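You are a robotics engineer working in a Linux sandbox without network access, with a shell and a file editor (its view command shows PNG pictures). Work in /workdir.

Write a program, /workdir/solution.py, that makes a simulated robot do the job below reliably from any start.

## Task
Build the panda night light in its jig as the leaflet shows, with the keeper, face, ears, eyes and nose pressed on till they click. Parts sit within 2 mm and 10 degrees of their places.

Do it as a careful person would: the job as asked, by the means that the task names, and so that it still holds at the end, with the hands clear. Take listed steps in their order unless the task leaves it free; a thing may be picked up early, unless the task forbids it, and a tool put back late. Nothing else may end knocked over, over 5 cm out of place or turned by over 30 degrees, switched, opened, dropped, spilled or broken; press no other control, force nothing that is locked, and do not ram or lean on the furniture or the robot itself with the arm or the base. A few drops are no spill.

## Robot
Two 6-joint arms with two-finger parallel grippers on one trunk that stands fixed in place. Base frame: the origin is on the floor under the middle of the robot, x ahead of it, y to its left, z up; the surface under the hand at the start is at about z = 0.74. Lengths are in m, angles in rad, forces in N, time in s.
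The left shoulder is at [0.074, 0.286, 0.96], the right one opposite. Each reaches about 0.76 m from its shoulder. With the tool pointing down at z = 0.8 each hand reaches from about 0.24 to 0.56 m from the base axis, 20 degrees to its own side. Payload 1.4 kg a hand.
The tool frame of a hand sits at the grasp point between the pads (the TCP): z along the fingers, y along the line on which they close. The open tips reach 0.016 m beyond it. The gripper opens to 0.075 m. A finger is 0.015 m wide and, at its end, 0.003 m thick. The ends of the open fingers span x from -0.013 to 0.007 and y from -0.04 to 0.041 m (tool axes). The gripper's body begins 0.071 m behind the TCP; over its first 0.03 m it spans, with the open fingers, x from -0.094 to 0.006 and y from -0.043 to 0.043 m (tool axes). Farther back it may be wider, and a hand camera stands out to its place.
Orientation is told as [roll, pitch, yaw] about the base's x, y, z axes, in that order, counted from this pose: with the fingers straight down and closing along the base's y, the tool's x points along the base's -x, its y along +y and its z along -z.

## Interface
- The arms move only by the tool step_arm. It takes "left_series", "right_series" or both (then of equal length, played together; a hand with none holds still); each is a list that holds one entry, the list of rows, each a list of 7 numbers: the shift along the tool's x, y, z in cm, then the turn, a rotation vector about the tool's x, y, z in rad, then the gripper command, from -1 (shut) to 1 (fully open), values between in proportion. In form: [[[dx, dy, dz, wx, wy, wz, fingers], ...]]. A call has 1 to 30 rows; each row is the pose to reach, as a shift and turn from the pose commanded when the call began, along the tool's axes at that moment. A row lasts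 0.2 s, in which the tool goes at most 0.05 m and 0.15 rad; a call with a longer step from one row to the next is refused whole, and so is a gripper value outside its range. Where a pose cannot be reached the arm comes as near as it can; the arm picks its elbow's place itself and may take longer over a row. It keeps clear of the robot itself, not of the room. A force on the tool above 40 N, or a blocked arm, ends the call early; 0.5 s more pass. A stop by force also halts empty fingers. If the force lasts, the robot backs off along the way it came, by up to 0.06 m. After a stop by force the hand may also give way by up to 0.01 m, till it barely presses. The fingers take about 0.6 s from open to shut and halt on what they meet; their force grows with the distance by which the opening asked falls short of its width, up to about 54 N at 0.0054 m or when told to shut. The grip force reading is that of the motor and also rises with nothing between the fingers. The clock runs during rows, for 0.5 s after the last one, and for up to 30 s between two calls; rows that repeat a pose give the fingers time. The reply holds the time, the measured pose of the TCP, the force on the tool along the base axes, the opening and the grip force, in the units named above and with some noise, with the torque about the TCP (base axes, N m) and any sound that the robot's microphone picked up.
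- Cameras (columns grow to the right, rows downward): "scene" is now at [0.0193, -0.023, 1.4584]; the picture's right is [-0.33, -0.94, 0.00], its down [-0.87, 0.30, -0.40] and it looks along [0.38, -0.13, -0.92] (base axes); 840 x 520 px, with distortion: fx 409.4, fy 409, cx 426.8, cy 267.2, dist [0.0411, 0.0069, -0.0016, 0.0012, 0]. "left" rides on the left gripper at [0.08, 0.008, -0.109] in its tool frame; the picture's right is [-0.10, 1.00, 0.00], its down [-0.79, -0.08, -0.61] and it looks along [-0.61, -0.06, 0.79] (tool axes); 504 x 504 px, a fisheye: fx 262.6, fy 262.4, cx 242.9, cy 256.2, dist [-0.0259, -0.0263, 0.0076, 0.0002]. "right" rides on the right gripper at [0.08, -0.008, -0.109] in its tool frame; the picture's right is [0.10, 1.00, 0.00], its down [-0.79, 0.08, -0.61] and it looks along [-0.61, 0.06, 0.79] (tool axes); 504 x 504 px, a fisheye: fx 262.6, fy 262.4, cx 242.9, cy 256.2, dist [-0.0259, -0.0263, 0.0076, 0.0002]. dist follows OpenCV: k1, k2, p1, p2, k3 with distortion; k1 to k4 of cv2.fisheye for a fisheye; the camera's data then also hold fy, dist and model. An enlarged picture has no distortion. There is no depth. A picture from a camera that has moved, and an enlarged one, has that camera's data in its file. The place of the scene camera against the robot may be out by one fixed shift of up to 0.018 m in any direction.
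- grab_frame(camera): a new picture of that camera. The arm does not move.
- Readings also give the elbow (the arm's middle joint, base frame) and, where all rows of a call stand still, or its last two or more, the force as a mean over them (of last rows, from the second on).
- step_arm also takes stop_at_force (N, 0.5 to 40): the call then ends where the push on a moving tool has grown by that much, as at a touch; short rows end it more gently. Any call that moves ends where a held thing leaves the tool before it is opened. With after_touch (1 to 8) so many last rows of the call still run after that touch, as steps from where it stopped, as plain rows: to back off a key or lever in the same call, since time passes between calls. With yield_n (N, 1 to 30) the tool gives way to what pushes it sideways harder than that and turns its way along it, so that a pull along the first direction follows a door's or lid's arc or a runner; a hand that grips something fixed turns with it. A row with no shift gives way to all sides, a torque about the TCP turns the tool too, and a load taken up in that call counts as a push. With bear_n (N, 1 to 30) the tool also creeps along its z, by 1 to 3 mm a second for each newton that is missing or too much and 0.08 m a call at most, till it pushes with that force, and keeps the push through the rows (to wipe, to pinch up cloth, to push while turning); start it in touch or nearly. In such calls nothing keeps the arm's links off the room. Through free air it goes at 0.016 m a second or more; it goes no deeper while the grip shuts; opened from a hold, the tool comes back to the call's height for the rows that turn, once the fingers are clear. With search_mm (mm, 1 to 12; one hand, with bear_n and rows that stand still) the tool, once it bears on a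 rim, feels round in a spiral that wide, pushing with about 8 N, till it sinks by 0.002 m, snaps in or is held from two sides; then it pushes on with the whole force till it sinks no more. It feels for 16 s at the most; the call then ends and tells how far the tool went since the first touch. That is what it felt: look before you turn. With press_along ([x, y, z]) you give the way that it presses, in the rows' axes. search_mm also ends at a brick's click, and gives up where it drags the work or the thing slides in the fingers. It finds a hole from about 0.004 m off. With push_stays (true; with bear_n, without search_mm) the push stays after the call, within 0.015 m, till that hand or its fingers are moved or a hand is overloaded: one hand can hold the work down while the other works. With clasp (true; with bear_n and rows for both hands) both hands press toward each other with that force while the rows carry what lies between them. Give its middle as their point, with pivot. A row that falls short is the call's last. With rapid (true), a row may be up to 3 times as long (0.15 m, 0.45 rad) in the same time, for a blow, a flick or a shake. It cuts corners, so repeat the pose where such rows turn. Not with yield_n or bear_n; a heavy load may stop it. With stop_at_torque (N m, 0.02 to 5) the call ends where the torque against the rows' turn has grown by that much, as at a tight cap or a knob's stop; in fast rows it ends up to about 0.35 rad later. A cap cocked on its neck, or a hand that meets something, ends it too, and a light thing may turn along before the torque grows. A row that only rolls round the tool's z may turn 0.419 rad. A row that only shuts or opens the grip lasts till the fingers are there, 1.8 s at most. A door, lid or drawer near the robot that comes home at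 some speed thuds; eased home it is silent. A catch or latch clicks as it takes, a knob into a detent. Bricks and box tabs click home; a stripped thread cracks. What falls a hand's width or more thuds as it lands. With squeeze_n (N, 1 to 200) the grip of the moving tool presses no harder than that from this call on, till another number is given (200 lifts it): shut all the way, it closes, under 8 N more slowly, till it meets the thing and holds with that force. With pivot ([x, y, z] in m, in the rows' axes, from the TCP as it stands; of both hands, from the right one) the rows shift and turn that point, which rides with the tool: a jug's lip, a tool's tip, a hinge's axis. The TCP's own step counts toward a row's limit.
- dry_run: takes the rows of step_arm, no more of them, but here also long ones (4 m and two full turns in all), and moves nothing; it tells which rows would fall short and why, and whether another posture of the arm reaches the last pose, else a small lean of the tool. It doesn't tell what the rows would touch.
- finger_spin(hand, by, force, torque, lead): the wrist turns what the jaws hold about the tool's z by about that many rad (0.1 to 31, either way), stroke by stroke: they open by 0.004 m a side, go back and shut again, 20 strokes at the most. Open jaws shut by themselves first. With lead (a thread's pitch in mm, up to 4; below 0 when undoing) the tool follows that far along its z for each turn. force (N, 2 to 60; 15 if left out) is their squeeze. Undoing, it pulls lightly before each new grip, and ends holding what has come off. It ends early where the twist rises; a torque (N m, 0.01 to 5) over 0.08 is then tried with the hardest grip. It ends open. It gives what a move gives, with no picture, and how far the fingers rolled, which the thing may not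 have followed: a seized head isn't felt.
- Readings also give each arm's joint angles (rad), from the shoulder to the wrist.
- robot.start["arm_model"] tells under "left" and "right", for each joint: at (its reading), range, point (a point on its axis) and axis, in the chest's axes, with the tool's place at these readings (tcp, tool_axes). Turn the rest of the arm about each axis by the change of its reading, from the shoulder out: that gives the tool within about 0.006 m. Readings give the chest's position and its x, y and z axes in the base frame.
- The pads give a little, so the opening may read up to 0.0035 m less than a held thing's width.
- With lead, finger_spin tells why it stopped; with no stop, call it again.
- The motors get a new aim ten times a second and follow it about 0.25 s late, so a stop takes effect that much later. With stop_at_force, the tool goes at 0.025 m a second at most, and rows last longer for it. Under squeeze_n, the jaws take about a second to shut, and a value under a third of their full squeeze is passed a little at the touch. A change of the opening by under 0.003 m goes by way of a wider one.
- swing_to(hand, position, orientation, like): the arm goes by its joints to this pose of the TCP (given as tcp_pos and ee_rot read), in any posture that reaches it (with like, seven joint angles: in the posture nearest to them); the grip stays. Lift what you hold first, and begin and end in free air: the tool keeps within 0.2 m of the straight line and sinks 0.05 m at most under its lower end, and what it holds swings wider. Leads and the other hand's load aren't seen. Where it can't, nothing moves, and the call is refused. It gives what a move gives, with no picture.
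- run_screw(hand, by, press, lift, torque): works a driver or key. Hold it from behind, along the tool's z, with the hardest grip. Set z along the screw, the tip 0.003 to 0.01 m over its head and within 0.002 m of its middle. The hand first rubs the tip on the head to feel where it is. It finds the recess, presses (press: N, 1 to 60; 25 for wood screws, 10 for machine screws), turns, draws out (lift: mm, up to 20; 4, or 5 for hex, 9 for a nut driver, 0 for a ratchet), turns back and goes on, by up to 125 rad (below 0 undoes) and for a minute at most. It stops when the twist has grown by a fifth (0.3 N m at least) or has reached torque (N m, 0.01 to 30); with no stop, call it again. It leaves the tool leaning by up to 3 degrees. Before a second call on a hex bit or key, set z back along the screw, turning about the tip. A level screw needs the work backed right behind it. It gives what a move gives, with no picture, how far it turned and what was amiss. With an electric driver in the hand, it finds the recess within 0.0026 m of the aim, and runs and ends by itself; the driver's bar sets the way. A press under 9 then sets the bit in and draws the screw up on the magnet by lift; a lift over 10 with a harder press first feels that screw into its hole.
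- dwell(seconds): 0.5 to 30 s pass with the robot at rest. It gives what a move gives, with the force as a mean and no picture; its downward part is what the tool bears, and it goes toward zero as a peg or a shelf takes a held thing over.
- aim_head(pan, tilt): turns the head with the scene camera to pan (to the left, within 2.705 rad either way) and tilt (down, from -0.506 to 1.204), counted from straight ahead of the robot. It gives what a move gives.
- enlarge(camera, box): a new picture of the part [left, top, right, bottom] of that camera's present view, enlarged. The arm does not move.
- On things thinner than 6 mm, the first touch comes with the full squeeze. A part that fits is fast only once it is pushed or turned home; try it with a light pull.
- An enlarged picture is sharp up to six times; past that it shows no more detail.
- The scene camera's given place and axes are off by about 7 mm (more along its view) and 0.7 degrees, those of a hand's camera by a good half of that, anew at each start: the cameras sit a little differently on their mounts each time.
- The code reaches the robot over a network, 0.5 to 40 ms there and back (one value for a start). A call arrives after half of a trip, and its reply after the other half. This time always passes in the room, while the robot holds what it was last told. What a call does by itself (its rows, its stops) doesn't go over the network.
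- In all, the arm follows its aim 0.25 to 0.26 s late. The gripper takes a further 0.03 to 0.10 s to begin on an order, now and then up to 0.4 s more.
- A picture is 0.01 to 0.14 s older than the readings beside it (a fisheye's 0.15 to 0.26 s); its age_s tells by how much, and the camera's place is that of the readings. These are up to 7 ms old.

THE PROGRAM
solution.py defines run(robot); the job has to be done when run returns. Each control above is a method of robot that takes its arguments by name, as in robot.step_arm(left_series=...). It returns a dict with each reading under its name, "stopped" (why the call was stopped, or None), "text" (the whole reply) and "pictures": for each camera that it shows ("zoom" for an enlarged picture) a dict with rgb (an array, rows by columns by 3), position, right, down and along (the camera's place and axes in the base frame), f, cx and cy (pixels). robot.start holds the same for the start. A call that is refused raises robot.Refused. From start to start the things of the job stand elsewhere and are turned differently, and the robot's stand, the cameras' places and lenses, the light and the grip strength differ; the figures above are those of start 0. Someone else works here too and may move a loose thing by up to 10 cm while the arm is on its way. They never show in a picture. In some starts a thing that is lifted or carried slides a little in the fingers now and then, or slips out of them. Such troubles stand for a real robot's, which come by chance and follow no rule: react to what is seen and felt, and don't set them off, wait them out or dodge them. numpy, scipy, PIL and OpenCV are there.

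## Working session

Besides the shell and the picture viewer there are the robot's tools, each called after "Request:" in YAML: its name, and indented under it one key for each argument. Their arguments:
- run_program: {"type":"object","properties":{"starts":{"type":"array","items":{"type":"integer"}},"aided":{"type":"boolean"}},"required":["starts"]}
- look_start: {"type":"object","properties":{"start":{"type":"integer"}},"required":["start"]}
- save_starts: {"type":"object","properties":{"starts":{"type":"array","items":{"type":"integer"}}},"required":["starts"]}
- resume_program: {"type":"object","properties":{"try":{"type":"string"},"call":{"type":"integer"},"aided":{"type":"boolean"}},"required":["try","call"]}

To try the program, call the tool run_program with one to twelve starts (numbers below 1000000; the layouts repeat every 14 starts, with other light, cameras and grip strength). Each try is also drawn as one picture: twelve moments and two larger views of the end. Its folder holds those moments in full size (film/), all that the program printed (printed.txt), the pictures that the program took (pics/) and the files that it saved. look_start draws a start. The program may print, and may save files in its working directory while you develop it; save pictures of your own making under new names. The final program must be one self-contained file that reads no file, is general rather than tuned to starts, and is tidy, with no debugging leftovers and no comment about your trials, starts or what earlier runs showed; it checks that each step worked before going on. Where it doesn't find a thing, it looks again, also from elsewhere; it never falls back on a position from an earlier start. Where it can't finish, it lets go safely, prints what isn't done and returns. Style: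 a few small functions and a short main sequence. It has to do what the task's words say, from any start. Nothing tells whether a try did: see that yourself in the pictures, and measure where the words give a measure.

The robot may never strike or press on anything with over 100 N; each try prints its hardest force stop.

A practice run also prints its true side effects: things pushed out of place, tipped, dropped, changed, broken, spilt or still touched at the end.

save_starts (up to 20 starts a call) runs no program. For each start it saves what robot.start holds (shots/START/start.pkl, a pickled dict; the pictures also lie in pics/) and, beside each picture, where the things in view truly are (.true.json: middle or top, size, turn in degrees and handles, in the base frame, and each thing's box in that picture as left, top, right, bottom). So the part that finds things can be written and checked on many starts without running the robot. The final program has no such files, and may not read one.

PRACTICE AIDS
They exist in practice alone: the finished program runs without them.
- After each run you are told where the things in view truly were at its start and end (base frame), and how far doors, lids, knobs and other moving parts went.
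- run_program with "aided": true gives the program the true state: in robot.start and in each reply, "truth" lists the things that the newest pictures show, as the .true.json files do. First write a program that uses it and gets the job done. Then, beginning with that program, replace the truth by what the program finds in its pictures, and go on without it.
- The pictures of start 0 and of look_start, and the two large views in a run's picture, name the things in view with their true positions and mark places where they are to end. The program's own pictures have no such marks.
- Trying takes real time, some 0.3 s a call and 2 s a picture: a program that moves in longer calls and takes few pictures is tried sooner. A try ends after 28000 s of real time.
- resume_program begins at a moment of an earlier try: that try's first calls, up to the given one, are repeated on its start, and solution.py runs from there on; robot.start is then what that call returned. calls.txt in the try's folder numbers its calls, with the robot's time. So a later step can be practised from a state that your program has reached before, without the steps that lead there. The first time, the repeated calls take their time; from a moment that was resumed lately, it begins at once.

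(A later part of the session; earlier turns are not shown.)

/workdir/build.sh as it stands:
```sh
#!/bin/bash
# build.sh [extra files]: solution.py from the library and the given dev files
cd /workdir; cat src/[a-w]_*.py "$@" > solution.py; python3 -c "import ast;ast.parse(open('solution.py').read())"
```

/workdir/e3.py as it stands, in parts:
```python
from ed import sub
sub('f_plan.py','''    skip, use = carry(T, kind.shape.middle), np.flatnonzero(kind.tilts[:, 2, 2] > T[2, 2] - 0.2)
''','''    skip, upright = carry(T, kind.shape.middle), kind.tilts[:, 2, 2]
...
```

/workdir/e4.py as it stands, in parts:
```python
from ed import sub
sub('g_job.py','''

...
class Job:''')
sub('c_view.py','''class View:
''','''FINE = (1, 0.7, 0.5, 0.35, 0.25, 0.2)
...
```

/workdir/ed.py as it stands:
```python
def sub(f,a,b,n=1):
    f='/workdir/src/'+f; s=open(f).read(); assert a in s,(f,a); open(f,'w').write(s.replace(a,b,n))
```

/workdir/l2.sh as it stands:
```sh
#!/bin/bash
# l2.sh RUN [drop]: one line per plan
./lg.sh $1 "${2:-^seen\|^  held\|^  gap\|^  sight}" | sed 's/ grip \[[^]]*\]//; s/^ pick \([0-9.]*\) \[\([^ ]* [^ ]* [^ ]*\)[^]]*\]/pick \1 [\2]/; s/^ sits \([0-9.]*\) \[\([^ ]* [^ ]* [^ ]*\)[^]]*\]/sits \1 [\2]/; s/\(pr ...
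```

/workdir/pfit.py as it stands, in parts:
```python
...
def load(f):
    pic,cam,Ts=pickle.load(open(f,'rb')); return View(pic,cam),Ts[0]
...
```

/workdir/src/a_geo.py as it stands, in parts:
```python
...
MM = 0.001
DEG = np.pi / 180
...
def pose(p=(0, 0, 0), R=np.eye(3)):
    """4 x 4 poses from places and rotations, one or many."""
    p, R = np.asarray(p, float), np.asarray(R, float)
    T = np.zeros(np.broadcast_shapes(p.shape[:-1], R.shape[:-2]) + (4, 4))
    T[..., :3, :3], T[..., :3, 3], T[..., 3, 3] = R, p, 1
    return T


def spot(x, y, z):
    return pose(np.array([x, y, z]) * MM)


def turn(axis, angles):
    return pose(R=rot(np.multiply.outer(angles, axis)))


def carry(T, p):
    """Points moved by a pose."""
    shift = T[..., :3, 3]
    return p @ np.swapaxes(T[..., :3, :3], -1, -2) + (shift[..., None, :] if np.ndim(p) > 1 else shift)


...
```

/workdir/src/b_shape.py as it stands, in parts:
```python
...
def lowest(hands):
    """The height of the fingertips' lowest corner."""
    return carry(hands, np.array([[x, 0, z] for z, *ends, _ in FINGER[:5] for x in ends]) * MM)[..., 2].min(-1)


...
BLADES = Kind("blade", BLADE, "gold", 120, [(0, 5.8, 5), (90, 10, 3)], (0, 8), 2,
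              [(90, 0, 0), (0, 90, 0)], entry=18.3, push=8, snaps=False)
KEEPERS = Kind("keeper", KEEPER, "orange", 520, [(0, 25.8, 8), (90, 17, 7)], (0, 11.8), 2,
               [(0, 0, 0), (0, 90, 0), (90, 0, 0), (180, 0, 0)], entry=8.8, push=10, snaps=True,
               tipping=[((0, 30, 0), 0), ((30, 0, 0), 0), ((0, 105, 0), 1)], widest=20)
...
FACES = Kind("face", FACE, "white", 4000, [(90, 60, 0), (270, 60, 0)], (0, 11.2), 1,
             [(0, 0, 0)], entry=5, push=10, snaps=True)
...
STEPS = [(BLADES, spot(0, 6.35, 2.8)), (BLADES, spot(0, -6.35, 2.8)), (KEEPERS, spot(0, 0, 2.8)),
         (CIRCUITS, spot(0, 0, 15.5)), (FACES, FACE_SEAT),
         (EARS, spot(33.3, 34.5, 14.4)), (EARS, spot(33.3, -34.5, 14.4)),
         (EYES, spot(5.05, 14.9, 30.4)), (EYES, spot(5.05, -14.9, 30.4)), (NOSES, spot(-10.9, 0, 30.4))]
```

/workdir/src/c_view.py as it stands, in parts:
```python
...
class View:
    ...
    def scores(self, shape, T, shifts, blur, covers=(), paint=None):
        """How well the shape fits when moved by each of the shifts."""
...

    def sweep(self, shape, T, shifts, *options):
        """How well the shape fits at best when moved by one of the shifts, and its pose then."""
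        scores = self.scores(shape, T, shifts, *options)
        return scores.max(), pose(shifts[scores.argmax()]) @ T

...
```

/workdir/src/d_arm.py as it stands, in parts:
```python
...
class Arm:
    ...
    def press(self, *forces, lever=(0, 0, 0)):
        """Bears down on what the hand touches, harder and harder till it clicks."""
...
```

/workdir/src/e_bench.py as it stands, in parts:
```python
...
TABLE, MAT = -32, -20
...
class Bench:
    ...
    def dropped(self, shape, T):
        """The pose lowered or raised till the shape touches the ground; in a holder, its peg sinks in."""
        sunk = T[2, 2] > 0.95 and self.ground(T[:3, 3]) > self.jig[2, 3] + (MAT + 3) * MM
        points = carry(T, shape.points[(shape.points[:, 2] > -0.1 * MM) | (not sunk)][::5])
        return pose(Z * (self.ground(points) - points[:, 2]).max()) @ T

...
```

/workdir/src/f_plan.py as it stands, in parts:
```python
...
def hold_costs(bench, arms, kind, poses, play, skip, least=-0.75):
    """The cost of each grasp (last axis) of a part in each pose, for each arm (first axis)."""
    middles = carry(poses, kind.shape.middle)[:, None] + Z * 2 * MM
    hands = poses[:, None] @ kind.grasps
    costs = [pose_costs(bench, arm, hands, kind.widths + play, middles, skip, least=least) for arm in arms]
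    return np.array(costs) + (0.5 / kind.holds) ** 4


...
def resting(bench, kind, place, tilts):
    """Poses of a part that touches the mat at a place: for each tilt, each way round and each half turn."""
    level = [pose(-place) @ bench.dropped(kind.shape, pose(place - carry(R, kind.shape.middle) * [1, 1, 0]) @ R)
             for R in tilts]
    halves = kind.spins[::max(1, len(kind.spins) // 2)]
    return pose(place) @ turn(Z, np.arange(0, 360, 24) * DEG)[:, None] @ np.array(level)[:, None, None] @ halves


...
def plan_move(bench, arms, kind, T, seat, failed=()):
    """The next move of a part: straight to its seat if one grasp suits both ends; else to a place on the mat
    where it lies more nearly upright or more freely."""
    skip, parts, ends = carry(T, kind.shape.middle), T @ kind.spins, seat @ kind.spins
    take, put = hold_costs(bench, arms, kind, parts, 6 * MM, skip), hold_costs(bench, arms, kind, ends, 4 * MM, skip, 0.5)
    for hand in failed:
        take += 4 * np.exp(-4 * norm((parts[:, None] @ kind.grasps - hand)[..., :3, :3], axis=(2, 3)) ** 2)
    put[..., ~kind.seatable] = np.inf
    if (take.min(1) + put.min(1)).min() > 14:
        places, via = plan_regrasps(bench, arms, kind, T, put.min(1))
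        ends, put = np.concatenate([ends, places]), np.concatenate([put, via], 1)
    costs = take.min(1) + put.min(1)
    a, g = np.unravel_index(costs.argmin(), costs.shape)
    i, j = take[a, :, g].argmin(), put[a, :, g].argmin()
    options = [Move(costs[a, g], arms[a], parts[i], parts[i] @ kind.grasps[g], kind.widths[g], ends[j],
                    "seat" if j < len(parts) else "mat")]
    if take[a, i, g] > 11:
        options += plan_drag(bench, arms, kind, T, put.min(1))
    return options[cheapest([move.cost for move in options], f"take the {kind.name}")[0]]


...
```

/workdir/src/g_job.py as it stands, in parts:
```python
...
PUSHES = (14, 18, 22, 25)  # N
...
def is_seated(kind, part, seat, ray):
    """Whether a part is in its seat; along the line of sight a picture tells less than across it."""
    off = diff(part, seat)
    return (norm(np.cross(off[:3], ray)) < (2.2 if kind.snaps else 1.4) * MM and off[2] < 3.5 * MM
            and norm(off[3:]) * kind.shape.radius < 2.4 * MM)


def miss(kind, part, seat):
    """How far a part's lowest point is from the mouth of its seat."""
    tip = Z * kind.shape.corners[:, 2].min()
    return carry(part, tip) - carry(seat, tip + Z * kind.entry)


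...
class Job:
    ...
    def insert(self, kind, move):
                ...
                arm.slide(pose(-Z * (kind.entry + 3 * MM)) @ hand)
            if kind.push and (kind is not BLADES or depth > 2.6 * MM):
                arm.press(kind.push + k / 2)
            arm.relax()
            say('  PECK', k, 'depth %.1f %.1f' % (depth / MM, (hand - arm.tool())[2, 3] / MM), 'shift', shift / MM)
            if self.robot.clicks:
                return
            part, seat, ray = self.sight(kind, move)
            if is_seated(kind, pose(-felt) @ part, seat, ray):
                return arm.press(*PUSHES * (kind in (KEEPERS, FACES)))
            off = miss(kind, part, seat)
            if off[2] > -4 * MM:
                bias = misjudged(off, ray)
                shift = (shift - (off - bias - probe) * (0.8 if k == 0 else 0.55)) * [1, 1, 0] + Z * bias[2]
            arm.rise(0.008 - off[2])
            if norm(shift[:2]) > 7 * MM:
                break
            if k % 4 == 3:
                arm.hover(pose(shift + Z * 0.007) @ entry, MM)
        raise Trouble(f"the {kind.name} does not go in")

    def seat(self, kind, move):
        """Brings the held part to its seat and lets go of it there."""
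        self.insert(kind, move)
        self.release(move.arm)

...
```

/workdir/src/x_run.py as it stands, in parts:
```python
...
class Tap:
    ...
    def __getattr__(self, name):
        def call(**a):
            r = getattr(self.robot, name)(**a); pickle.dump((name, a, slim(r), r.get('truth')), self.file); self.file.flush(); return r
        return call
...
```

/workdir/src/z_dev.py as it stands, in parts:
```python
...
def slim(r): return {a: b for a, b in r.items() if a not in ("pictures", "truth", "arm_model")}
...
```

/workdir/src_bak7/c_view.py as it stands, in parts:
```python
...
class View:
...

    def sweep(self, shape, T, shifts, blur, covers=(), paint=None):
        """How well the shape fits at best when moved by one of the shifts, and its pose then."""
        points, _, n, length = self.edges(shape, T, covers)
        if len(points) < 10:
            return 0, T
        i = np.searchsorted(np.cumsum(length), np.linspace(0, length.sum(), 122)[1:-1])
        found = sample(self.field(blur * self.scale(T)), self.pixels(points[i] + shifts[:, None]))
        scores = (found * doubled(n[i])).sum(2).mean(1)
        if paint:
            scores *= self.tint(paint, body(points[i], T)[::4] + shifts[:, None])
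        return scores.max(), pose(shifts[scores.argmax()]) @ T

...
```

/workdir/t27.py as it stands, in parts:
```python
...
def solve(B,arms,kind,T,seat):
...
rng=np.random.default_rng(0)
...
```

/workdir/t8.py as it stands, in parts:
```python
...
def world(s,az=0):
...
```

```bash
cd /workdir && cat t27.py; cat t8.py; for r in runs/027_* runs/028_*; do echo $r $(awk '/^PLAN/{k=$2; n=0} /PECK/{n++} /^DONE/{printf "%s%d ", substr($2,1,2), n}' $r/log.txt); done
```

```text
from t8 import *
import t8
def solve(B,arms,kind,T,seat):
    txt=''
    for n in range(5):
        B.loose=[B.prism(kind,T)]
        try: m=plan_move(B,arms,kind,T,seat)
        except Trouble: return txt+' NO'
        h=m.end@inv(m.part)@m.hand
        txt+=f' {m.arm.side[0]}{m.cost:.0f}/{np.arccos(-m.hand[2,2]*.9999)/DEG:.0f}/{np.arccos(-h[2,2]*.9999)/DEG:.0f}'+{'seat':'','mat':'>%.0f'%(np.arccos(m.end[2,2]*.9999)/DEG),'drag':'~'}[m.way]
        if m.way=='seat': return txt
        T=m.end
        if m.way=='mat':
            j=np.minimum(np.abs(kind.tilts[:,2,:3]-T[2,:3]).sum(1),np.abs((kind.tilts@turn(Z,np.pi))[:,2,:3]-T[2,:3]).sum(1)).argmin()
            if kind.falls[j]!=j:
                ax=unit(np.cross(T[:3,2],Z)); d=np.arccos(T[2,2])-np.arccos(kind.tilts[kind.falls[j]][2,2]); T=B.dropped(kind.shape,nudge(T,np.r_[0,0,0,ax*d]))
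    return txt
rng=np.random.default_rng(0)
if __name__=='__main__':
  for s in map(int,sys.argv[1:]):
    out=[]
    for kind,k,R,p in ((BLADES,1,turn(X,np.pi/2),(0,175)),(BLADES,1,turn(X,np.pi/2),(-30,70)),(NOSES,9,turn(Y,np.pi/2),(-90,40)),(NOSES,9,turn(Y,np.pi/2),(20,-150))):
        B,arms,parts=world(s); B.built=[(kk,B.jig@pl) for kk,pl in STEPS[:k]]
        T=B.dropped(kind.shape,B.jig@spot(*p,0)@turn(Z,rng.uniform(0,6.28))@R)
        out.append(kind.name[:3]+solve(B,arms,kind,T,B.jig@STEPS[k][1]))
    print(s,' | '.join(out),'%.0fs'%time.process_time(),flush=True)
from dv import *
import json,sys
HID={0:[('ear',.179,-.32,.7485,180),('nose',.179,-.052,.747,0)],2:[('nose',.515,-.262,.747,0)],10:[('nose',.51,-.191,.747,0)],12:[('nose',.631,-.067,.747,0)],11:[('eye',.593,.005,.747,0)]}
KIND={'blade':BLADES,'keeper':KEEPERS,'circuit':CIRCUITS,'panda face':FACES,'ear':EARS,'eye':EYES,'nose':NOSES}
def world(s,az=0):
    class R: start=pickle.load(open(f'shots/{s}/start.pkl','rb'))
    arms=[Arm(R,side) for side in('left','right')]
    seen={}
    for n in (s,s+14):
      for c in ['scene','left','right']:
        try:
            for t in json.load(open(f'shots/{n}/pics/000_{c}.true.json'))['things']: seen[(t['name'],tuple(t['centre']))]=t
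        except FileNotFoundError: pass
    if s+14 in(14,16,18,20,21,24,25,26,27):
        for t in pickle.load(open(f'runs/014_start{s+14}/log.pkl','rb'))['truth']: seen[(t['name'],tuple(t['centre']))]=t
    ts=list(seen.values()); b=[(.3,-.055),(.4,-.005),(.4,-.105),(.35,-.005),(.45,-.005),(.4,-.055),(.4,-.005),(.4,-.105),(.35,-.055),(.3,-.005),(.4,-.005),(.5,.045),(.5,-.055),(.5,-.005)][s]
    J=pose([b[0]+.035,b[1],.772]); lf=[t for t in ts if 'night light leaflet' in t['name']]
    L=pose([lf[0]['centre'][0]-.077,lf[0]['centre'][1],.74])@turn(Z,(lf[0]['yaw']+90)*DEG) if lf else J@spot(160,0,-32)
    B=Bench(J,L); parts=[]
    ts=[t for t in ts if any(w in t['name'] for w in('panda','keeper','mains blade','green circuit'))]+[dict(name=n,centre=[x,y,z],yaw=0,tilt=tl) for n,x,y,z,tl in HID.get(s,[])]
    for t in ts:
        k=[v for n,v in KIND.items() if t['name'].endswith(n) or n in t['name'] and n in('circuit',)]
        if not k: continue
        k=k[0]; R_=turn(Z,(t['yaw']+90)*DEG)
        if t['tilt']>5: R_=turn(Z,az)@turn(Y,t['tilt']*DEG)@(turn(Z,(t['yaw']+90)*DEG-az) if k is FACES else np.eye(4))
        T=pose(np.array(t['centre'])-carry(R_,k.shape.middle))@R_
        if not any(norm(T[:2,3]-p[1][:2,3])<.004 for p in parts): parts.append((k,T))
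    return B,arms,parts
def play(s,az=0,only=None):
    B,arms,parts=world(s,az); out=[]
    for kind,place in STEPS:
        c=[p for p in parts if p[0] is kind]
        if not c: out.append(kind.name[:3]+'?'); B.built.append((kind,B.jig@place)); continue
        parts=[p for p in parts if p is not c[0]]; T=c[0][1]; txt=f'{kind.name[:3]}'+(f'({np.arccos(T[2,2]*.9999)/DEG:.0f})' if T[2,2]<.99 else '')
        for n in range(5 if only is None or kind in only else 0):
            B.loose=[B.prism(*p) for p in parts+[(kind,T)]]
            try: m=plan_move(B,arms,kind,T,B.jig@place)
            except Trouble: txt+=' NO'; break
            txt+=f' {m.arm.side[0]}{m.cost:.0f}/{np.arccos(-m.hand[2,2]*.9999)/DEG:.0f}'+{'seat':'','mat':'>%.0f'%(np.arccos(m.end[2,2]*.9999)/DEG),'drag':'~'}[m.way]
            if m.way=='seat':
                if kind.snaps:
                    try: a,h,g=plan_press(B,arms,kind,B.jig@place); txt+=' p%s%.0f'%(a.side[0],np.arccos(-h[2,2]*.9999)/DEG)*(kind is EARS)
                    except Trouble: txt+=' NOPRESS'
                break
            T=m.end
            if m.way=='mat':
                k=np.abs(kind.tilts[:,2]-T[2]).sum(1); k2=np.abs((kind.tilts@turn(Z,np.pi))[:,2]-T[2]).sum(1); k[:]=np.minimum(np.abs(kind.tilts[:,2,:3]-T[2,:3]).sum(1),np.abs((kind.tilts@turn(Z,np.pi))[:,2,:3]-T[2,:3]).sum(1)); j=k.argmin()
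                if kind.falls[j]!=j:
                    ax=unit(np.cross(T[:3,2],Z)); d=np.arccos(T[2,2])-np.arccos(kind.tilts[kind.falls[j]][2,2]); T=B.dropped(kind.shape,nudge(T,np.r_[0,0,0,ax*d]))
        out+=[txt]*(len(txt)>10 or ' NO' in txt or '(' in txt); B.built.append((kind,B.jig@place))
    print(s,' | '.join(out),'%.0fs'%time.process_time(),flush=True)
if __name__=='__main__':
    for s in map(int,sys.argv[1:]): play(s,only=[globals()[k] for k in os.environ['ONLY'].split()] if 'ONLY' in os.environ else None)
runs/027_start30 bl4 bl3
runs/027_start32 bl2 bl2 ke1
runs/027_start33 bl1 bl3 ke1 ci1 fa2 ea2 ea1 ey1 ey2 no2
runs/027_start35
runs/027_start36 bl1 bl1 ke1 ci2 fa1 ea1 ea2 ey1
runs/027_start37
runs/028_start22 bl2 bl2 ke1 ci1 fa1 ea1 ea1 ey2 ey1
runs/028_start38
runs/028_start40 bl6 bl1 ke1 ci1 fa1 ea1 ea3 ey1 ey1
runs/028_start44 bl2 bl2 ke1 ci1 fa1 ea1 ea2 ey1 ey1 no1
runs/028_start46 bl4 bl1 ke1 ci1 fa1 ea2 ea2 ey1 ey2 no1
```

```bash
cd /workdir && cat > /tmp/e.py <<'EOF'
from ed import sub
sub('f_plan.py','''    for hand in failed:
''','''    if kind is BLADES:  # let go in its slot, a blade drops the rest of the way
        put = np.minimum(put, 6 + hold_costs(bench, arms, kind, pose(Z * 0.011) @ ends, 4 * MM, skip, 0.5))
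    for hand in failed:
''')
sub('g_job.py','''            if is_seated(kind, pose(-felt) @ part, seat, ray):
                return arm.press(*PUSHES * (kind in (KEEPERS, FACES)))
            off = miss(kind, part, seat)
''','''            off = miss(kind, part, seat)
            if is_seated(kind, pose(-felt) @ part, seat, ray) or kind is BLADES and off[2] < -6 * MM:
                return arm.press(*PUSHES * (kind in (KEEPERS, FACES)))
''')
sub('x_run.py',"pickle.dump((name, a, slim(r), r.get('truth')), self.file)","pickle.dump((name, a, slim(r), r.get('truth'), time.process_time()), self.file)")
EOF
PYTHONPATH=. python3 /tmp/e.py && ./build.sh src/z_dev.py src/x_run.py && cat > t29.py <<'EOF'
from t27 import *
for s in map(int,sys.argv[1:]):
    out=[]
    for kind,k,R,p in ((BLADES,1,turn(X,np.pi/2),(0,175)),(BLADES,0,turn(X,np.pi/2),(-30,80)),(BLADES,1,turn(Y,np.pi/2),(45,120)),(BLADES,0,turn(Y,np.pi/2),(-90,20))):
        B,arms,parts=world(s); B.built=[(kk,B.jig@pl) for kk,pl in STEPS[:k]]
        T=B.dropped(kind.shape,B.jig@spot(*p,0)@turn(Z,rng.uniform(0,6.28))@R)
        out.append(kind.name[:3]+solve(B,arms,kind,T,B.jig@STEPS[k][1]))
    print(s,' | '.join(out),'%.0fs'%time.process_time(),flush=True)
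EOF
(python3 t29.py 0 5 & python3 t29.py 12 3; wait)
```

```text
12 bla l45/8/8>90 r30/53/38 | bla l46/15/15>90 r30/53/38 | bla l48/30/30>90 l28/38/53 | bla r36/8/8>90 r28/38/53 47s
0 bla r49/1/1>90 r38/53/38 | bla l49/8/8>90 r40/53/38 | bla NO | bla NO 69s
3 bla NO | bla NO | bla r38/23/23>90 r28/38/53 | bla r36/1/1>90 r28/38/53 99s
5 bla l40/8/8>90 r31/53/38 | bla l41/8/8>90 r31/53/38 | bla l36/1/1>90 r28/38/53 | bla r36/1/1>90 r28/38/53 133s
```

```bash
cd /workdir && cat > t30.py <<'EOF'
from t27 import *
s=int(sys.argv[1]); kind=BLADES
B,arms,parts=world(s); B.built=[(kk,B.jig@pl) for kk,pl in STEPS[:1]]; seat=B.jig@STEPS[1][1]
put0=hold_costs(B,arms,kind,seat@kind.spins,4*MM,None,.5).min(1); put1=hold_costs(B,arms,kind,pose(Z*.011)@seat@kind.spins,4*MM,None,.5).min(1)
ends=resting(B,kind,carry(B.jig,np.array([-80,30,MAT])*MM),kind.tilts).reshape(-1,4,4)
take=hold_costs(B,arms,kind,ends,6*MM,None).min(1)
G=kind.grasps; pitch=np.arccos(np.clip(-G[:,2,2],-1,1))/DEG*np.sign(G[:,2,0])
for g in np.argsort(pitch):
    if 35<abs(pitch[g])<55 and np.isfinite(take[:,g]).any():
        print('p%.0f w%.0f'%(pitch[g],kind.widths[g]/MM),(inv(G[g])@spot(0,0,4))[[0,2],3]/MM,'hold %.2f low %.1f'%(kind.holds[g],lowest(G[g])/MM),kind.seatable[g],take[:,g].round(),put0[:,g].round(),put1[:,g].round())
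EOF
python3 t30.py 5 | cut -c1-120
```

```text
p-52 w6 [-4. 15.] hold 0.52 low -3.5 False [3. 3.] [inf inf] [13. 13.]
p-52 w6 [-4. 13.] hold 0.68 low -4.7 False [3. 3.] [inf inf] [12. 12.]
p-52 w6 [-1. 15.] hold 0.55 low -1.1 False [4. 4.] [inf inf] [12. 12.]
p-52 w6 [-4.  10.5] hold 0.80 low -6.2 False [8. 8.] [inf inf] [13. 13.]
p-52 w6 [-1. 13.] hold 0.70 low -2.3 False [8. 8.] [inf inf] [11. 11.]
p-52 w6 [ 2. 15.] hold 0.42 low 1.3 True [11. 11.] [inf inf] [11. 12.]
p-52 w10 [-4. 15.] hold 0.48 low -3.5 False [6. 5.] [inf inf] [18. 12.]
p-52 w10 [-4. 13.] hold 0.75 low -4.7 False [9. 9.] [inf inf] [inf 11.]
p-52 w10 [-1. 15.] hold 0.58 low -1.1 False [10. 10.] [inf inf] [15. 11.]
p38 w6 [-1.09 15.12] hold 0.50 low 0.8 True [15. 15.] [inf inf] [inf inf]
p38 w10 [ 0.8  16.57] hold 0.33 low 0.8 True [18. 18.] [inf inf] [inf  7.]
p38 w10 [ 2. 15.] hold 0.47 low -1.2 False [14. 14.] [inf inf] [inf  4.]
p38 w6 [ 0.8  16.57] hold 0.35 low 0.8 True [15. 15.] [inf inf] [inf inf]
p38 w6 [-1. 15.] hold 0.53 low 0.7 True [15. 15.] [inf inf] [inf inf]
p38 w6 [ 2.  10.5] hold 0.75 low -4.7 False [16. 16.] [inf inf] [inf inf]
p38 w6 [ 2. 13.] hold 0.63 low -2.8 False [12. 12.] [inf inf] [inf inf]
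p38 w6 [ 2. 15.] hold 0.48 low -1.2 False [12. 12.] [inf inf] [inf inf]
p45 w6 [-1.49 15.49] hold 0.47 low 0.8 True [11. 11.] [inf inf] [inf inf]
p45 w6 [ 0.01 16.99] hold 0.33 low 0.8 True [10. 10.] [inf inf] [inf inf]
p45 w10 [ 2. 15.] hold 0.50 low -2.0 False [11. 11.] [inf inf] [inf inf]
p45 w6 [ 2. 15.] hold 0.48 low -2.0 False [6. 6.] [inf inf] [inf inf]
p45 w6 [ 2. 13.] hold 0.63 low -3.4 False [8. 8.] [inf inf] [inf inf]
p45 w6 [-1. 15.] hold 0.53 low 0.1 False [11. 11.] [inf inf] [inf inf]
p52 w10 [ 2. 15.] hold 0.50 low -3.5 False [8. 8.] [inf inf] [inf inf]
p52 w6 [ 2. 15.] hold 0.50 low -3.5 False [4. 4.] [inf inf] [inf inf]
p52 w6 [-1. 15.] hold 0.55 low -1.1 False [7. 7.] [inf inf] [inf inf]
p52 w6 [ 2. 13.] hold 0.65 low -4.7 False [6. 6.] [inf inf] [inf inf]
```

```bash
cd /workdir && cat > /tmp/e.py <<'EOF'
from ed import sub
sub('f_plan.py','''    put[..., ~kind.seatable] = np.inf
''','')
sub('f_plan.py','''    if kind is BLADES:  # let go''','''    put[..., ~kind.seatable] = np.inf
    if kind is BLADES:  # let go''')
EOF
PYTHONPATH=. python3 /tmp/e.py && ./build.sh src/z_dev.py src/x_run.py && (python3 t29.py 0 5 & python3 t29.py 12 3; wait)
```

```text
12 bla l38/8/8>90 r23/38/53 | bla l38/15/15>90 r23/53/38 | bla l41/30/30>90 l21/38/53 | bla r29/8/8>90 r21/38/53 44s
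0 bla r32/8/8>90 r23/38/53 | bla r32/8/8>90 r23/38/53 | bla NO | bla NO 64s
3 bla r42/30/30>90 r23/38/53 | bla r35/8/8>90 r23/38/53 | bla r32/23/23>90 r21/38/53 | bla r29/1/1>90 r21/38/53 111s
5 bla l33/8/8>90 r23/38/53 | bla l33/8/8>90 r23/38/53 | bla r32/23/23>90 r21/38/53 | bla r29/1/1>90 r21/38/53 125s
```

Request:
run_program:
  starts: [28,45,49,41]
  aided: true

```text
start 28: the program ran to its end; ended at 172 s after 62 calls; force stops 0; side effects: panda pin is still touched; panda pin does not stay where it was left; picture: runs/029_start28/film.png
truly, at the start (base frame, m): green circuit board middle [0.265, 0.075, 0.766], turned -90.0 degrees; flat mains blade middle [0.345, 0.079, 0.766], turned -90.0 degrees; flat mains blade middle [0.345, 0.041, 0.766], turned -90.0 degrees; orange pin keeper middle [0.249, -0.008, 0.758], turned -142.0 degrees; white panda face middle [0.384, -0.246, 0.76], turned -127.0 degrees; black panda ear middle [0.384, 0.089, 0.761], turned -133.0 degrees; black panda ear middle [0.179, -0.32, 0.748], turned 116.0 degrees; panda eye middle [0.248, -0.108, 0.759], turned -79.0 degrees; panda eye middle [0.23, -0.054, 0.759], turned 138.0 degrees; pink panda nose middle [0.179, -0.052, 0.747], turned -41.0 degrees; night light back shell middle [0.341, -0.055, 0.783], turned -90.0 degrees; round white bulb middle [0.257, 0.245, 0.791], turned -90.0 degrees; night light work board middle [0.3, -0.055, 0.759], turned -90.0 degrees; enamel lamp shade middle [0.375, 0.265, 0.763], turned -90.0 degrees; pink outlet face middle [0.29, -0.365, 0.758], turned -90.0 degrees; brass contact strip middle [0.35, -0.4, 0.761], turned -90.0 degrees
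truly, at the end (base frame, m): green circuit board middle [0.265, 0.075, 0.766], turned -90.0 degrees; flat mains blade middle [0.334, -0.05, 0.795], turned -90.0 degrees; flat mains blade middle [0.345, 0.041, 0.766], turned -90.0 degrees; orange pin keeper middle [0.249, -0.008, 0.758], turned -142.0 degrees; white panda face middle [0.384, -0.246, 0.76], turned -127.0 degrees; black panda ear middle [0.384, 0.089, 0.761], turned -133.0 degrees; black panda ear middle [0.179, -0.32, 0.748], turned 116.0 degrees; panda eye middle [0.248, -0.108, 0.759], turned -79.0 degrees; panda eye middle [0.23, -0.054, 0.759], turned 138.0 degrees; pink panda nose middle [0.179, -0.052, 0.747], turned -41.0 degrees; night light back shell middle [0.341, -0.055, 0.783], turned -90.0 degrees; night light work board middle [0.3, -0.055, 0.759], turned -90.0 degrees; night light leaflet middle [0.597, -0.024, 0.873], turned -91.0 degrees; pink outlet face middle [0.227, -0.43, 0.758], turned -90.0 degrees; pink outlet face middle [0.29, -0.365, 0.758], turned -90.0 degrees; pink outlet face middle [0.29, -0.43, 0.758], turned -90.0 degrees
< MM], 0.6 * MM, paint=kind.paint)[1]
        ~~~~~~~~~~~^^^^^^^^^^^^^^^^^^^^^^^^^^^^^^^^^^^^^^^^^^^^^^^^^^^^^^^^^^^^^^^^^^^^^^^^^^^
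TypeError: View.sweep() got an unexpected keyword argument 'paint'

not in: []

start 45: the program ran to its end; ended at 272 s after 99 calls; force stops 0; side effects: panda pin is still touched; panda pin does not stay where it was left; picture: runs/029_start45/film.png
truly, at the start (base frame, m): green circuit board middle [0.315, 0.125, 0.766], turned -90.0 degrees; flat mains blade middle [0.395, 0.129, 0.766], turned -90.0 degrees; orange pin keeper middle [0.227, 0.173, 0.748], turned 114.0 degrees; white panda face middle [0.25, -0.187, 0.759], turned -107.0 degrees; black panda ear middle [0.323, -0.004, 0.761], turned 155.0 degrees; black panda ear middle [0.353, -0.104, 0.761], turned -63.0 degrees; panda eye middle [0.436, -0.063, 0.759], turned 82.0 degrees; panda eye middle [0.478, 0.058, 0.747], turned 148.0 degrees; pink panda nose middle [0.42, 0.139, 0.759], turned 89.0 degrees; night light back shell middle [0.391, -0.005, 0.783], turned -90.0 degrees; round white bulb middle [0.307, 0.295, 0.791], turned -90.0 degrees; night light work board middle [0.35, -0.005, 0.759], turned -90.0 degrees; pink outlet face middle [0.34, -0.315, 0.758], turned -90.0 degrees; enamel lamp shade middle [0.425, 0.315, 0.763], turned -90.0 degrees; brass contact strip middle [0.4, -0.35, 0.761], turned -90.0 degrees; pink outlet face middle [0.277, -0.38, 0.758], turned -90.0 degrees
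truly, at the end (base frame, m): green circuit board middle [0.315, 0.125, 0.766], turned -90.0 degrees; flat mains blade middle [0.384, 0.002, 0.77], turned -90.0 degrees; flat mains blade middle [0.386, -0.015, 0.797], turned -90.0 degrees; orange pin keeper middle [0.227, 0.173, 0.748], turned 114.0 degrees; white panda face middle [0.25, -0.187, 0.759], turned -107.0 degrees; black panda ear middle [0.323, -0.004, 0.761], turned 155.0 degrees; black panda ear middle [0.353, -0.104, 0.761], turned -63.0 degrees; panda eye middle [0.436, -0.063, 0.759], turned 82.0 degrees; panda eye middle [0.478, 0.058, 0.747], turned 148.0 degrees; pink panda nose middle [0.42, 0.139, 0.759], turned 89.0 degrees; night light back shell middle [0.39, -0.005, 0.783], turned -90.0 degrees; night light work board middle [0.35, -0.005, 0.759], turned -90.0 degrees; night light leaflet middle [0.601, -0.004, 0.873], turned -91.0 degrees; pink outlet face middle [0.277, -0.38, 0.758], turned -90.0 degrees; pink outlet face middle [0.34, -0.38, 0.758], turned -90.0 degrees; pink outlet face middle [0.34, -0.315, 0.758], turned -90.0 degrees
< MM], 0.6 * MM, paint=kind.paint)[1]
        ~~~~~~~~~~~^^^^^^^^^^^^^^^^^^^^^^^^^^^^^^^^^^^^^^^^^^^^^^^^^^^^^^^^^^^^^^^^^^^^^^^^^^^
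TypeError: View.sweep() got an unexpected keyword argument 'paint'

not in: []

start 49: the program ran to its end; ended at 287 s after 103 calls; force stops 0; side effects: panda pin is still touched; picture: runs/029_start49/film.png
truly, at the start (base frame, m): green circuit board middle [0.365, 0.025, 0.766], turned -90.0 degrees; flat mains blade middle [0.445, 0.029, 0.766], turned -90.0 degrees; flat mains blade middle [0.445, -0.009, 0.766], turned -90.0 degrees; orange pin keeper middle [0.337, -0.048, 0.758], turned 179.0 degrees; white panda face middle [0.472, -0.282, 0.76], turned 36.0 degrees; black panda ear middle [0.35, -0.108, 0.761], turned -26.0 degrees; black panda ear middle [0.278, -0.236, 0.748], turned -43.0 degrees; panda eye middle [0.292, 0.008, 0.747], turned 135.0 degrees; panda eye middle [0.383, -0.378, 0.746], turned 123.0 degrees; pink panda nose middle [0.317, -0.31, 0.759], turned -60.0 degrees; black shade ring middle [0.36, 0.295, 0.758], turned -90.0 degrees; shaded lamp work board middle [0.425, 0.41, 0.757], turned -90.0 degrees; round white bulb middle [0.357, 0.195, 0.791], turned -90.0 degrees; pink outlet face middle [0.39, -0.415, 0.758], turned -90.0 degrees; lamp plinth middle [0.475, 0.41, 0.769], turned -90.0 degrees; pink outlet face middle [0.327, -0.48, 0.758], turned -90.0 degrees
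truly, at the end (base frame, m): green circuit board middle [0.365, 0.025, 0.766], turned -90.0 degrees; flat mains blade middle [0.436, -0.11, 0.795], turned -91.0 degrees; flat mains blade middle [0.434, -0.098, 0.77], turned -90.0 degrees; orange pin keeper middle [0.337, -0.048, 0.758], turned 179.0 degrees; white panda face middle [0.472, -0.282, 0.76], turned 36.0 degrees; black panda ear middle [0.35, -0.108, 0.761], turned -26.0 degrees; black panda ear middle [0.278, -0.236, 0.748], turned -43.0 degrees; panda eye middle [0.292, 0.008, 0.747], turned 135.0 degrees; panda eye middle [0.383, -0.378, 0.746], turned 123.0 degrees; pink panda nose middle [0.317, -0.31, 0.759], turned -60.0 degrees; night light back shell middle [0.44, -0.104, 0.783], turned -90.0 degrees; night light work board middle [0.4, -0.105, 0.759], turned -90.0 degrees; night light leaflet middle [0.68, -0.094, 0.873], turned -82.0 degrees; pink outlet face middle [0.39, -0.415, 0.758], turned -90.0 degrees; round white bulb middle [0.357, 0.195, 0.791], turned -90.0 degrees; black shade ring middle [0.36, 0.295, 0.758], turned -90.0 degrees
< MM], 0.6 * MM, paint=kind.paint)[1]
        ~~~~~~~~~~~^^^^^^^^^^^^^^^^^^^^^^^^^^^^^^^^^^^^^^^^^^^^^^^^^^^^^^^^^^^^^^^^^^^^^^^^^^^
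TypeError: View.sweep() got an unexpected keyword argument 'paint'

not in: []

start 41: the program ran to its end; ended at 183 s after 64 calls; force stops 0; side effects: panda pin is still touched; picture: runs/029_start41/film.png
truly, at the start (base frame, m): green circuit board middle [0.465, 0.125, 0.766], turned -90.0 degrees; flat mains blade middle [0.545, 0.129, 0.766], turned -90.0 degrees; flat mains blade middle [0.545, 0.091, 0.766], turned -90.0 degrees; orange pin keeper middle [0.662, 0.131, 0.746], turned -66.0 degrees; white panda face middle [0.558, -0.093, 0.76], turned -165.0 degrees; black panda ear middle [0.557, -0.266, 0.748], turned 151.0 degrees; black panda ear middle [0.405, 0.019, 0.761], turned -131.0 degrees; panda eye middle [0.625, 0.029, 0.747], turned 78.0 degrees; panda eye middle [0.492, -0.273, 0.746], turned 180.0 degrees; pink panda nose middle [0.38, -0.024, 0.747], turned 50.0 degrees; round white bulb middle [0.457, 0.295, 0.791], turned -90.0 degrees; night light work board middle [0.5, -0.005, 0.759], turned -90.0 degrees; night light back shell middle [0.541, -0.005, 0.783], turned -90.0 degrees; pink outlet face middle [0.49, -0.315, 0.758], turned -90.0 degrees; pink outlet face middle [0.427, -0.38, 0.758], turned -90.0 degrees; black shade ring middle [0.46, 0.395, 0.758], turned -90.0 degrees
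truly, at the end (base frame, m): green circuit board middle [0.465, 0.125, 0.766], turned -90.0 degrees; flat mains blade middle [0.536, -0.001, 0.797], turned -91.0 degrees; orange pin keeper middle [0.662, 0.131, 0.746], turned -66.0 degrees; white panda face middle [0.558, -0.093, 0.76], turned -165.0 degrees; black panda ear middle [0.557, -0.266, 0.748], turned 151.0 degrees; black panda ear middle [0.405, 0.019, 0.761], turned -131.0 degrees; panda eye middle [0.492, -0.273, 0.746], turned 180.0 degrees; pink panda nose middle [0.38, -0.024, 0.747], turned 50.0 degrees; night light back shell middle [0.541, -0.005, 0.783], turned -90.0 degrees; night light work board middle [0.5, -0.005, 0.759], turned -90.0 degrees; night light leaflet middle [0.794, 0.01, 0.873], turned -92.0 degrees; round white bulb middle [0.457, 0.295, 0.791], turned -90.0 degrees; enamel lamp shade middle [0.575, 0.315, 0.763], turned -90.0 degrees; pink outlet face middle [0.49, -0.315, 0.758], turned -90.0 degrees; pink outlet face middle [0.427, -0.38, 0.758], turned -90.0 degrees; brass contact strip middle [0.55, -0.35, 0.761], turned -90.0 degrees
< MM], 0.6 * MM, paint=kind.paint)[1]
        ~~~~~~~~~~~^^^^^^^^^^^^^^^^^^^^^^^^^^^^^^^^^^^^^^^^^^^^^^^^^^^^^^^^^^^^^^^^^^^^^^^^^^^
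TypeError: View.sweep() got an unexpected keyword argument 'paint'

not in: []
```

```bash
cd /workdir && cat > /tmp/e.py <<'EOF'
from ed import sub
sub('c_view.py','''    def sweep(self, shape, T, shifts, *options):''','''    def sweep(self, shape, T, shifts, blur, covers=(), paint=None):''')
sub('c_view.py','''self.scores(shape, T, shifts, *options)''','''self.scores(shape, T, shifts, blur, covers, paint)''')
EOF
PYTHONPATH=. python3 /tmp/e.py && ./build.sh src/z_dev.py src/x_run.py && cat > tb.py <<'EOF'
import pickle,sys,collections
def taps(run):
    f=open(f'runs/{run}/tap.pkl','rb')
    while True:
        try: yield pickle.load(f)
        except EOFError: return
if __name__=='__main__':
  for run in sys.argv[1:]:
    t=0;c=None;acc=collections.Counter();n=collections.Counter(); cpu=0
    for name,a,r,truth,pt in taps(run):
        d=0 if c is None else pt-c; c=pt; cpu+=d; n[name]+=1
        if name=='step_arm': acc['rows']+=len([v for k,v in a.items() if 'series' in k][0][0])
        if 'time' in r: acc[name]+=r['time']-t; t=r['time']
    print(run,'t',t,'cpu %.0f'%cpu,dict(n),{k:round(v) for k,v in acc.items()})
EOF
python3 tb.py 029_start49 029_start45; ./l2.sh 029_start49; ./l2.sh 029_start45; ./l2.sh 029_start28; ls runs/029_start49/pics | head -5
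```

```text
029_start49 t 286.7 cpu 33 {'swing_to': 7, 'aim_head': 1, 'grab_frame': 1, 'enlarge': 29, 'step_arm': 65} {'swing_to': 6, 'aim_head': 1, 'rows': 1046, 'step_arm': 280}
029_start45 t 272.1 cpu 32 {'swing_to': 5, 'aim_head': 1, 'grab_frame': 1, 'enlarge': 29, 'step_arm': 63} {'swing_to': 5, 'aim_head': 1, 'rows': 990, 'step_arm': 266}
== /workdir/runs/029_start49;inspect blade 0.8 [9.96 97.4 -0.44] tilt 0
PLAN blade 1.8 right seat [7.52 7.5] 0.01 0 t 130.8;pick 0.82 [-0.14 -1.79 -0.04] 0.026;left [0.44 0.15 0.3];PECK 0 depth 1.8 0.6;press 8.5;PECK 1 depth 12.3 17.4 shift [-0.22 0.94 -1.13];sits 0.73 [-0.3 0.5 -0.15];DONE blade 0 226.8;inspect blade 0.76 [5.82 140.44 -1.8] tilt 0
PLAN blade 5.3 right seat [15.01 15.] 0.0058 0 t 232.9;pick 0.59 [1.98 -4.64 2.53] 0.0093;left [0.22 0.57 -0.72];TypeError: View.sweep() got an unexpected keyword argument 'paint';
== /workdir/runs/029_start45;inspect blade 0.78 [3.12 134.31 -1.55] tilt 0
PLAN blade 1.1 left seat [0.26 0.26] 0.01 0 t 140.8;pick 0.83 [1.28 0.49 0.07] 0.017;left [-0.04 0.54 -0.31];PECK 0 depth 0.4 -0.8;press 8.5;PECK 1 depth 12.1 16.9 shift [1.61 -0.75 -0.16];sits 0.65 [-0.2 0.06 -0.17];DONE blade 0 212.3;inspect blade 0.75 [3.87 97.37 -1.34] tilt 0
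PLAN blade 1.1 left seat [0.26 0.26] 0.01 0 t 226.8;pick 0.82 [0.85 0.28 0.27] 0.017;left [-0.92 1.36 -0.24];TypeError: View.sweep() got an unexpected keyword argument 'paint';
== /workdir/runs/029_start28;inspect blade 0.81 [6.51 132.55 -1.58] tilt 0
PLAN blade 1.1 left seat [0.26 0.26] 0.01 0 t 136.8;pick 0.8 [2.56 2.67 0.68] 0.017;left [-0.61 0.54 -0.19];TypeError: View.sweep() got an unexpected keyword argument 'paint';
000_left.json
000_left.png
000_right.json
000_right.png
000_scene.json
```

Request:
run_program:
  starts: [28,45,49,41]
  aided: true

```text
start 28: the program ran to its end; ended at 1902 s after 531 calls; force stops 1, the hardest at 40 N; side effects: panda eye is still touched; picture: runs/030_start28/film.png
truly, at the start (base frame, m): green circuit board middle [0.265, 0.075, 0.766], turned -90.0 degrees; flat mains blade middle [0.345, 0.079, 0.766], turned -90.0 degrees; flat mains blade middle [0.345, 0.041, 0.766], turned -90.0 degrees; orange pin keeper middle [0.249, -0.008, 0.758], turned -142.0 degrees; white panda face middle [0.384, -0.246, 0.76], turned -127.0 degrees; black panda ear middle [0.384, 0.089, 0.761], turned -133.0 degrees; black panda ear middle [0.179, -0.32, 0.748], turned 116.0 degrees; panda eye middle [0.248, -0.108, 0.759], turned -79.0 degrees; panda eye middle [0.23, -0.054, 0.759], turned 138.0 degrees; pink panda nose middle [0.179, -0.052, 0.747], turned -41.0 degrees; night light back shell middle [0.341, -0.055, 0.783], turned -90.0 degrees; round white bulb middle [0.257, 0.245, 0.791], turned -90.0 degrees; night light work board middle [0.3, -0.055, 0.759], turned -90.0 degrees; enamel lamp shade middle [0.375, 0.265, 0.763], turned -90.0 degrees; pink outlet face middle [0.29, -0.365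, 0.758], turned -90.0 degrees; brass contact strip middle [0.35, -0.4, 0.761], turned -90.0 degrees
truly, at the end (base frame, m): green circuit board middle [0.334, -0.056, 0.793], turned -90.0 degrees; orange pin keeper middle [0.335, -0.055, 0.781], turned -89.0 degrees; white panda face middle [0.335, -0.055, 0.795], turned -90.0 degrees; black panda ear middle [0.368, -0.021, 0.789], turned -28.0 degrees; black panda ear middle [0.179, -0.32, 0.748], turned 116.0 degrees; panda eye middle [0.248, -0.108, 0.759], turned -79.0 degrees; panda eye middle [0.362, -0.185, 0.758], turned 26.0 degrees; pink panda nose middle [0.179, -0.052, 0.747], turned -41.0 degrees; night light back shell middle [0.34, -0.055, 0.783], turned -90.0 degrees; night light work board middle [0.3, -0.055, 0.759], turned -90.0 degrees; pink outlet face middle [0.29, -0.365, 0.758], turned -90.0 degrees; brass contact strip middle [0.35, -0.4, 0.761], turned -90.0 degrees; brass contact strip middle [0.39, -0.4, 0.761], turned -90.0 degrees; pink outlet face middle [0.29, -0.43, 0.758], turned -90.0 degrees; black shade ring middle [0.26, 0.345, 0.758], turned -90.0 degrees; round white bulb middle [0.257, 0.245, 0.791], turned -90.0 degrees
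lution.py", line 573, in note
    TRACE(self)
    ~~~~~^^^^^^
  File "solution.py", line 1546, in TRACE
    if r['time'] > CAP: raise TimeUp()
                        ^^^^^^^^^^^^^^
<run_path>.TimeUp

not in: ['ear']

start 45: the program ran to its end; ended at 840 s after 265 calls; force stops 0; side effects: none; picture: runs/030_start45/film.png
truly, at the start (base frame, m): green circuit board middle [0.315, 0.125, 0.766], turned -90.0 degrees; flat mains blade middle [0.395, 0.129, 0.766], turned -90.0 degrees; orange pin keeper middle [0.227, 0.173, 0.748], turned 114.0 degrees; white panda face middle [0.25, -0.187, 0.759], turned -107.0 degrees; black panda ear middle [0.323, -0.004, 0.761], turned 155.0 degrees; black panda ear middle [0.353, -0.104, 0.761], turned -63.0 degrees; panda eye middle [0.436, -0.063, 0.759], turned 82.0 degrees; panda eye middle [0.478, 0.058, 0.747], turned 148.0 degrees; pink panda nose middle [0.42, 0.139, 0.759], turned 89.0 degrees; night light back shell middle [0.391, -0.005, 0.783], turned -90.0 degrees; round white bulb middle [0.307, 0.295, 0.791], turned -90.0 degrees; night light work board middle [0.35, -0.005, 0.759], turned -90.0 degrees; pink outlet face middle [0.34, -0.315, 0.758], turned -90.0 degrees; enamel lamp shade middle [0.425, 0.315, 0.763], turned -90.0 degrees; brass contact strip middle [0.4, -0.35, 0.761], turned -90.0 degrees; pink outlet face middle [0.277, -0.38, 0.758], turned -90.0 degrees
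truly, at the end (base frame, m): green circuit board middle [0.385, -0.005, 0.793], turned -90.0 degrees; orange pin keeper middle [0.385, -0.005, 0.781], turned 89.0 degrees; white panda face middle [0.25, -0.187, 0.759], turned -107.0 degrees; black panda ear middle [0.323, -0.004, 0.761], turned 155.0 degrees; black panda ear middle [0.353, -0.104, 0.761], turned -63.0 degrees; panda eye middle [0.436, -0.063, 0.759], turned 82.0 degrees; panda eye middle [0.478, 0.058, 0.747], turned 148.0 degrees; pink panda nose middle [0.42, 0.139, 0.759], turned 89.0 degrees; round white bulb middle [0.307, 0.295, 0.791], turned -90.0 degrees; pink outlet face middle [0.277, -0.38, 0.758], turned -90.0 degrees; black shade ring middle [0.31, 0.395, 0.758], turned -90.0 degrees; pink outlet face middle [0.34, -0.38, 0.758], turned -90.0 degrees; pink outlet face middle [0.34, -0.315, 0.758], turned -90.0 degrees; upper block shell middle [0.293, -0.555, 0.759], turned -90.0 degrees; brass contact strip middle [0.4, -0.35, 0.761], turned -90.0 degrees; shaded lamp work board middle [0.375, 0.51, 0.757], turned -90.0 degrees
not in: ['face']

start 49: the program ran to its end; ended at 1160 s after 378 calls; force stops 0; side effects: none; picture: runs/030_start49/film.png
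truly, at the start (base frame, m): green circuit board middle [0.365, 0.025, 0.766], turned -90.0 degrees; flat mains blade middle [0.445, 0.029, 0.766], turned -90.0 degrees; flat mains blade middle [0.445, -0.009, 0.766], turned -90.0 degrees; orange pin keeper middle [0.337, -0.048, 0.758], turned 179.0 degrees; white panda face middle [0.472, -0.282, 0.76], turned 36.0 degrees; black panda ear middle [0.35, -0.108, 0.761], turned -26.0 degrees; black panda ear middle [0.278, -0.236, 0.748], turned -43.0 degrees; panda eye middle [0.292, 0.008, 0.747], turned 135.0 degrees; panda eye middle [0.383, -0.378, 0.746], turned 123.0 degrees; pink panda nose middle [0.317, -0.31, 0.759], turned -60.0 degrees; black shade ring middle [0.36, 0.295, 0.758], turned -90.0 degrees; shaded lamp work board middle [0.425, 0.41, 0.757], turned -90.0 degrees; round white bulb middle [0.357, 0.195, 0.791], turned -90.0 degrees; pink outlet face middle [0.39, -0.415, 0.758], turned -90.0 degrees; lamp plinth middle [0.475, 0.41, 0.769], turned -90.0 degrees; pink outlet face middle [0.327, -0.48, 0.758], turned -90.0 degrees
truly, at the end (base frame, m): green circuit board middle [0.434, -0.104, 0.793], turned -89.0 degrees; flat mains blade middle [0.435, -0.111, 0.77], turned -89.0 degrees; flat mains blade middle [0.434, -0.098, 0.77], turned -90.0 degrees; orange pin keeper middle [0.435, -0.105, 0.781], turned -89.0 degrees; white panda face middle [0.435, -0.105, 0.795], turned -89.0 degrees; black panda ear middle [0.469, -0.138, 0.789], turned 169.0 degrees; black panda ear middle [0.468, -0.069, 0.789], turned -71.0 degrees; panda eye middle [0.44, -0.089, 0.804], turned 139.0 degrees; panda eye middle [0.383, -0.378, 0.746], turned 123.0 degrees; pink panda nose middle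 [0.424, -0.105, 0.804], turned 70.0 degrees; pink outlet face middle [0.327, -0.48, 0.758], turned -90.0 degrees; pink outlet face middle [0.39, -0.415, 0.758], turned -90.0 degrees; black shade ring middle [0.36, 0.295, 0.758], turned -90.0 degrees; pink outlet face middle [0.39, -0.48, 0.758], turned -90.0 degrees; round white bulb middle [0.357, 0.195, 0.791], turned -90.0 degrees; shaded lamp work board middle [0.425, 0.41, 0.757], turned -90.0 degrees
not in: ['eye']

start 41: the program ran to its end; ended at 1902 s after 546 calls; force stops 0; side effects: none; picture: runs/030_start41/film.png
truly, at the start (base frame, m): green circuit board middle [0.465, 0.125, 0.766], turned -90.0 degrees; flat mains blade middle [0.545, 0.129, 0.766], turned -90.0 degrees; flat mains blade middle [0.545, 0.091, 0.766], turned -90.0 degrees; orange pin keeper middle [0.662, 0.131, 0.746], turned -66.0 degrees; white panda face middle [0.558, -0.093, 0.76], turned -165.0 degrees; black panda ear middle [0.557, -0.266, 0.748], turned 151.0 degrees; black panda ear middle [0.405, 0.019, 0.761], turned -131.0 degrees; panda eye middle [0.625, 0.029, 0.747], turned 78.0 degrees; panda eye middle [0.492, -0.273, 0.746], turned 180.0 degrees; pink panda nose middle [0.38, -0.024, 0.747], turned 50.0 degrees; round white bulb middle [0.457, 0.295, 0.791], turned -90.0 degrees; night light work board middle [0.5, -0.005, 0.759], turned -90.0 degrees; night light back shell middle [0.541, -0.005, 0.783], turned -90.0 degrees; pink outlet face middle [0.49, -0.315, 0.758], turned -90.0 degrees; pink outlet face middle [0.427, -0.38, 0.758], turned -90.0 degrees; black shade ring middle [0.46, 0.395, 0.758], turned -90.0 degrees
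truly, at the end (base frame, m): green circuit board middle [0.535, -0.004, 0.793], turned -91.0 degrees; orange pin keeper middle [0.535, -0.004, 0.781], turned -91.0 degrees; white panda face middle [0.535, -0.004, 0.795], turned -91.0 degrees; black panda ear middle [0.568, -0.039, 0.789], turned 168.0 degrees; black panda ear middle [0.569, 0.03, 0.789], turned -140.0 degrees; panda eye middle [0.625, 0.029, 0.747], turned 78.0 degrees; panda eye middle [0.541, 0.011, 0.804], turned 116.0 degrees; pink panda nose middle [0.38, -0.024, 0.747], turned 50.0 degrees; night light back shell middle [0.541, -0.004, 0.783], turned -91.0 degrees; night light work board middle [0.5, -0.005, 0.759], turned -90.0 degrees; night light leaflet middle [0.794, 0.01, 0.873], turned -92.0 degrees; enamel lamp shade middle [0.575, 0.315, 0.763], turned -90.0 degrees; round white bulb middle [0.457, 0.295, 0.791], turned -90.0 degrees; pink outlet face middle [0.427, -0.38, 0.758], turned -90.0 degrees; pink outlet face middle [0.49, -0.315, 0.758], turned -90.0 degrees; brass contact strip middle [0.59, -0.35, 0.761], turned -90.0 degrees
lution.py", line 573, in note
    TRACE(self)
    ~~~~~^^^^^^
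  File "solution.py", line 1546, in TRACE
    if r['time'] > CAP: raise TimeUp()
                        ^^^^^^^^^^^^^^
<run_path>.TimeUp

not in: []
```

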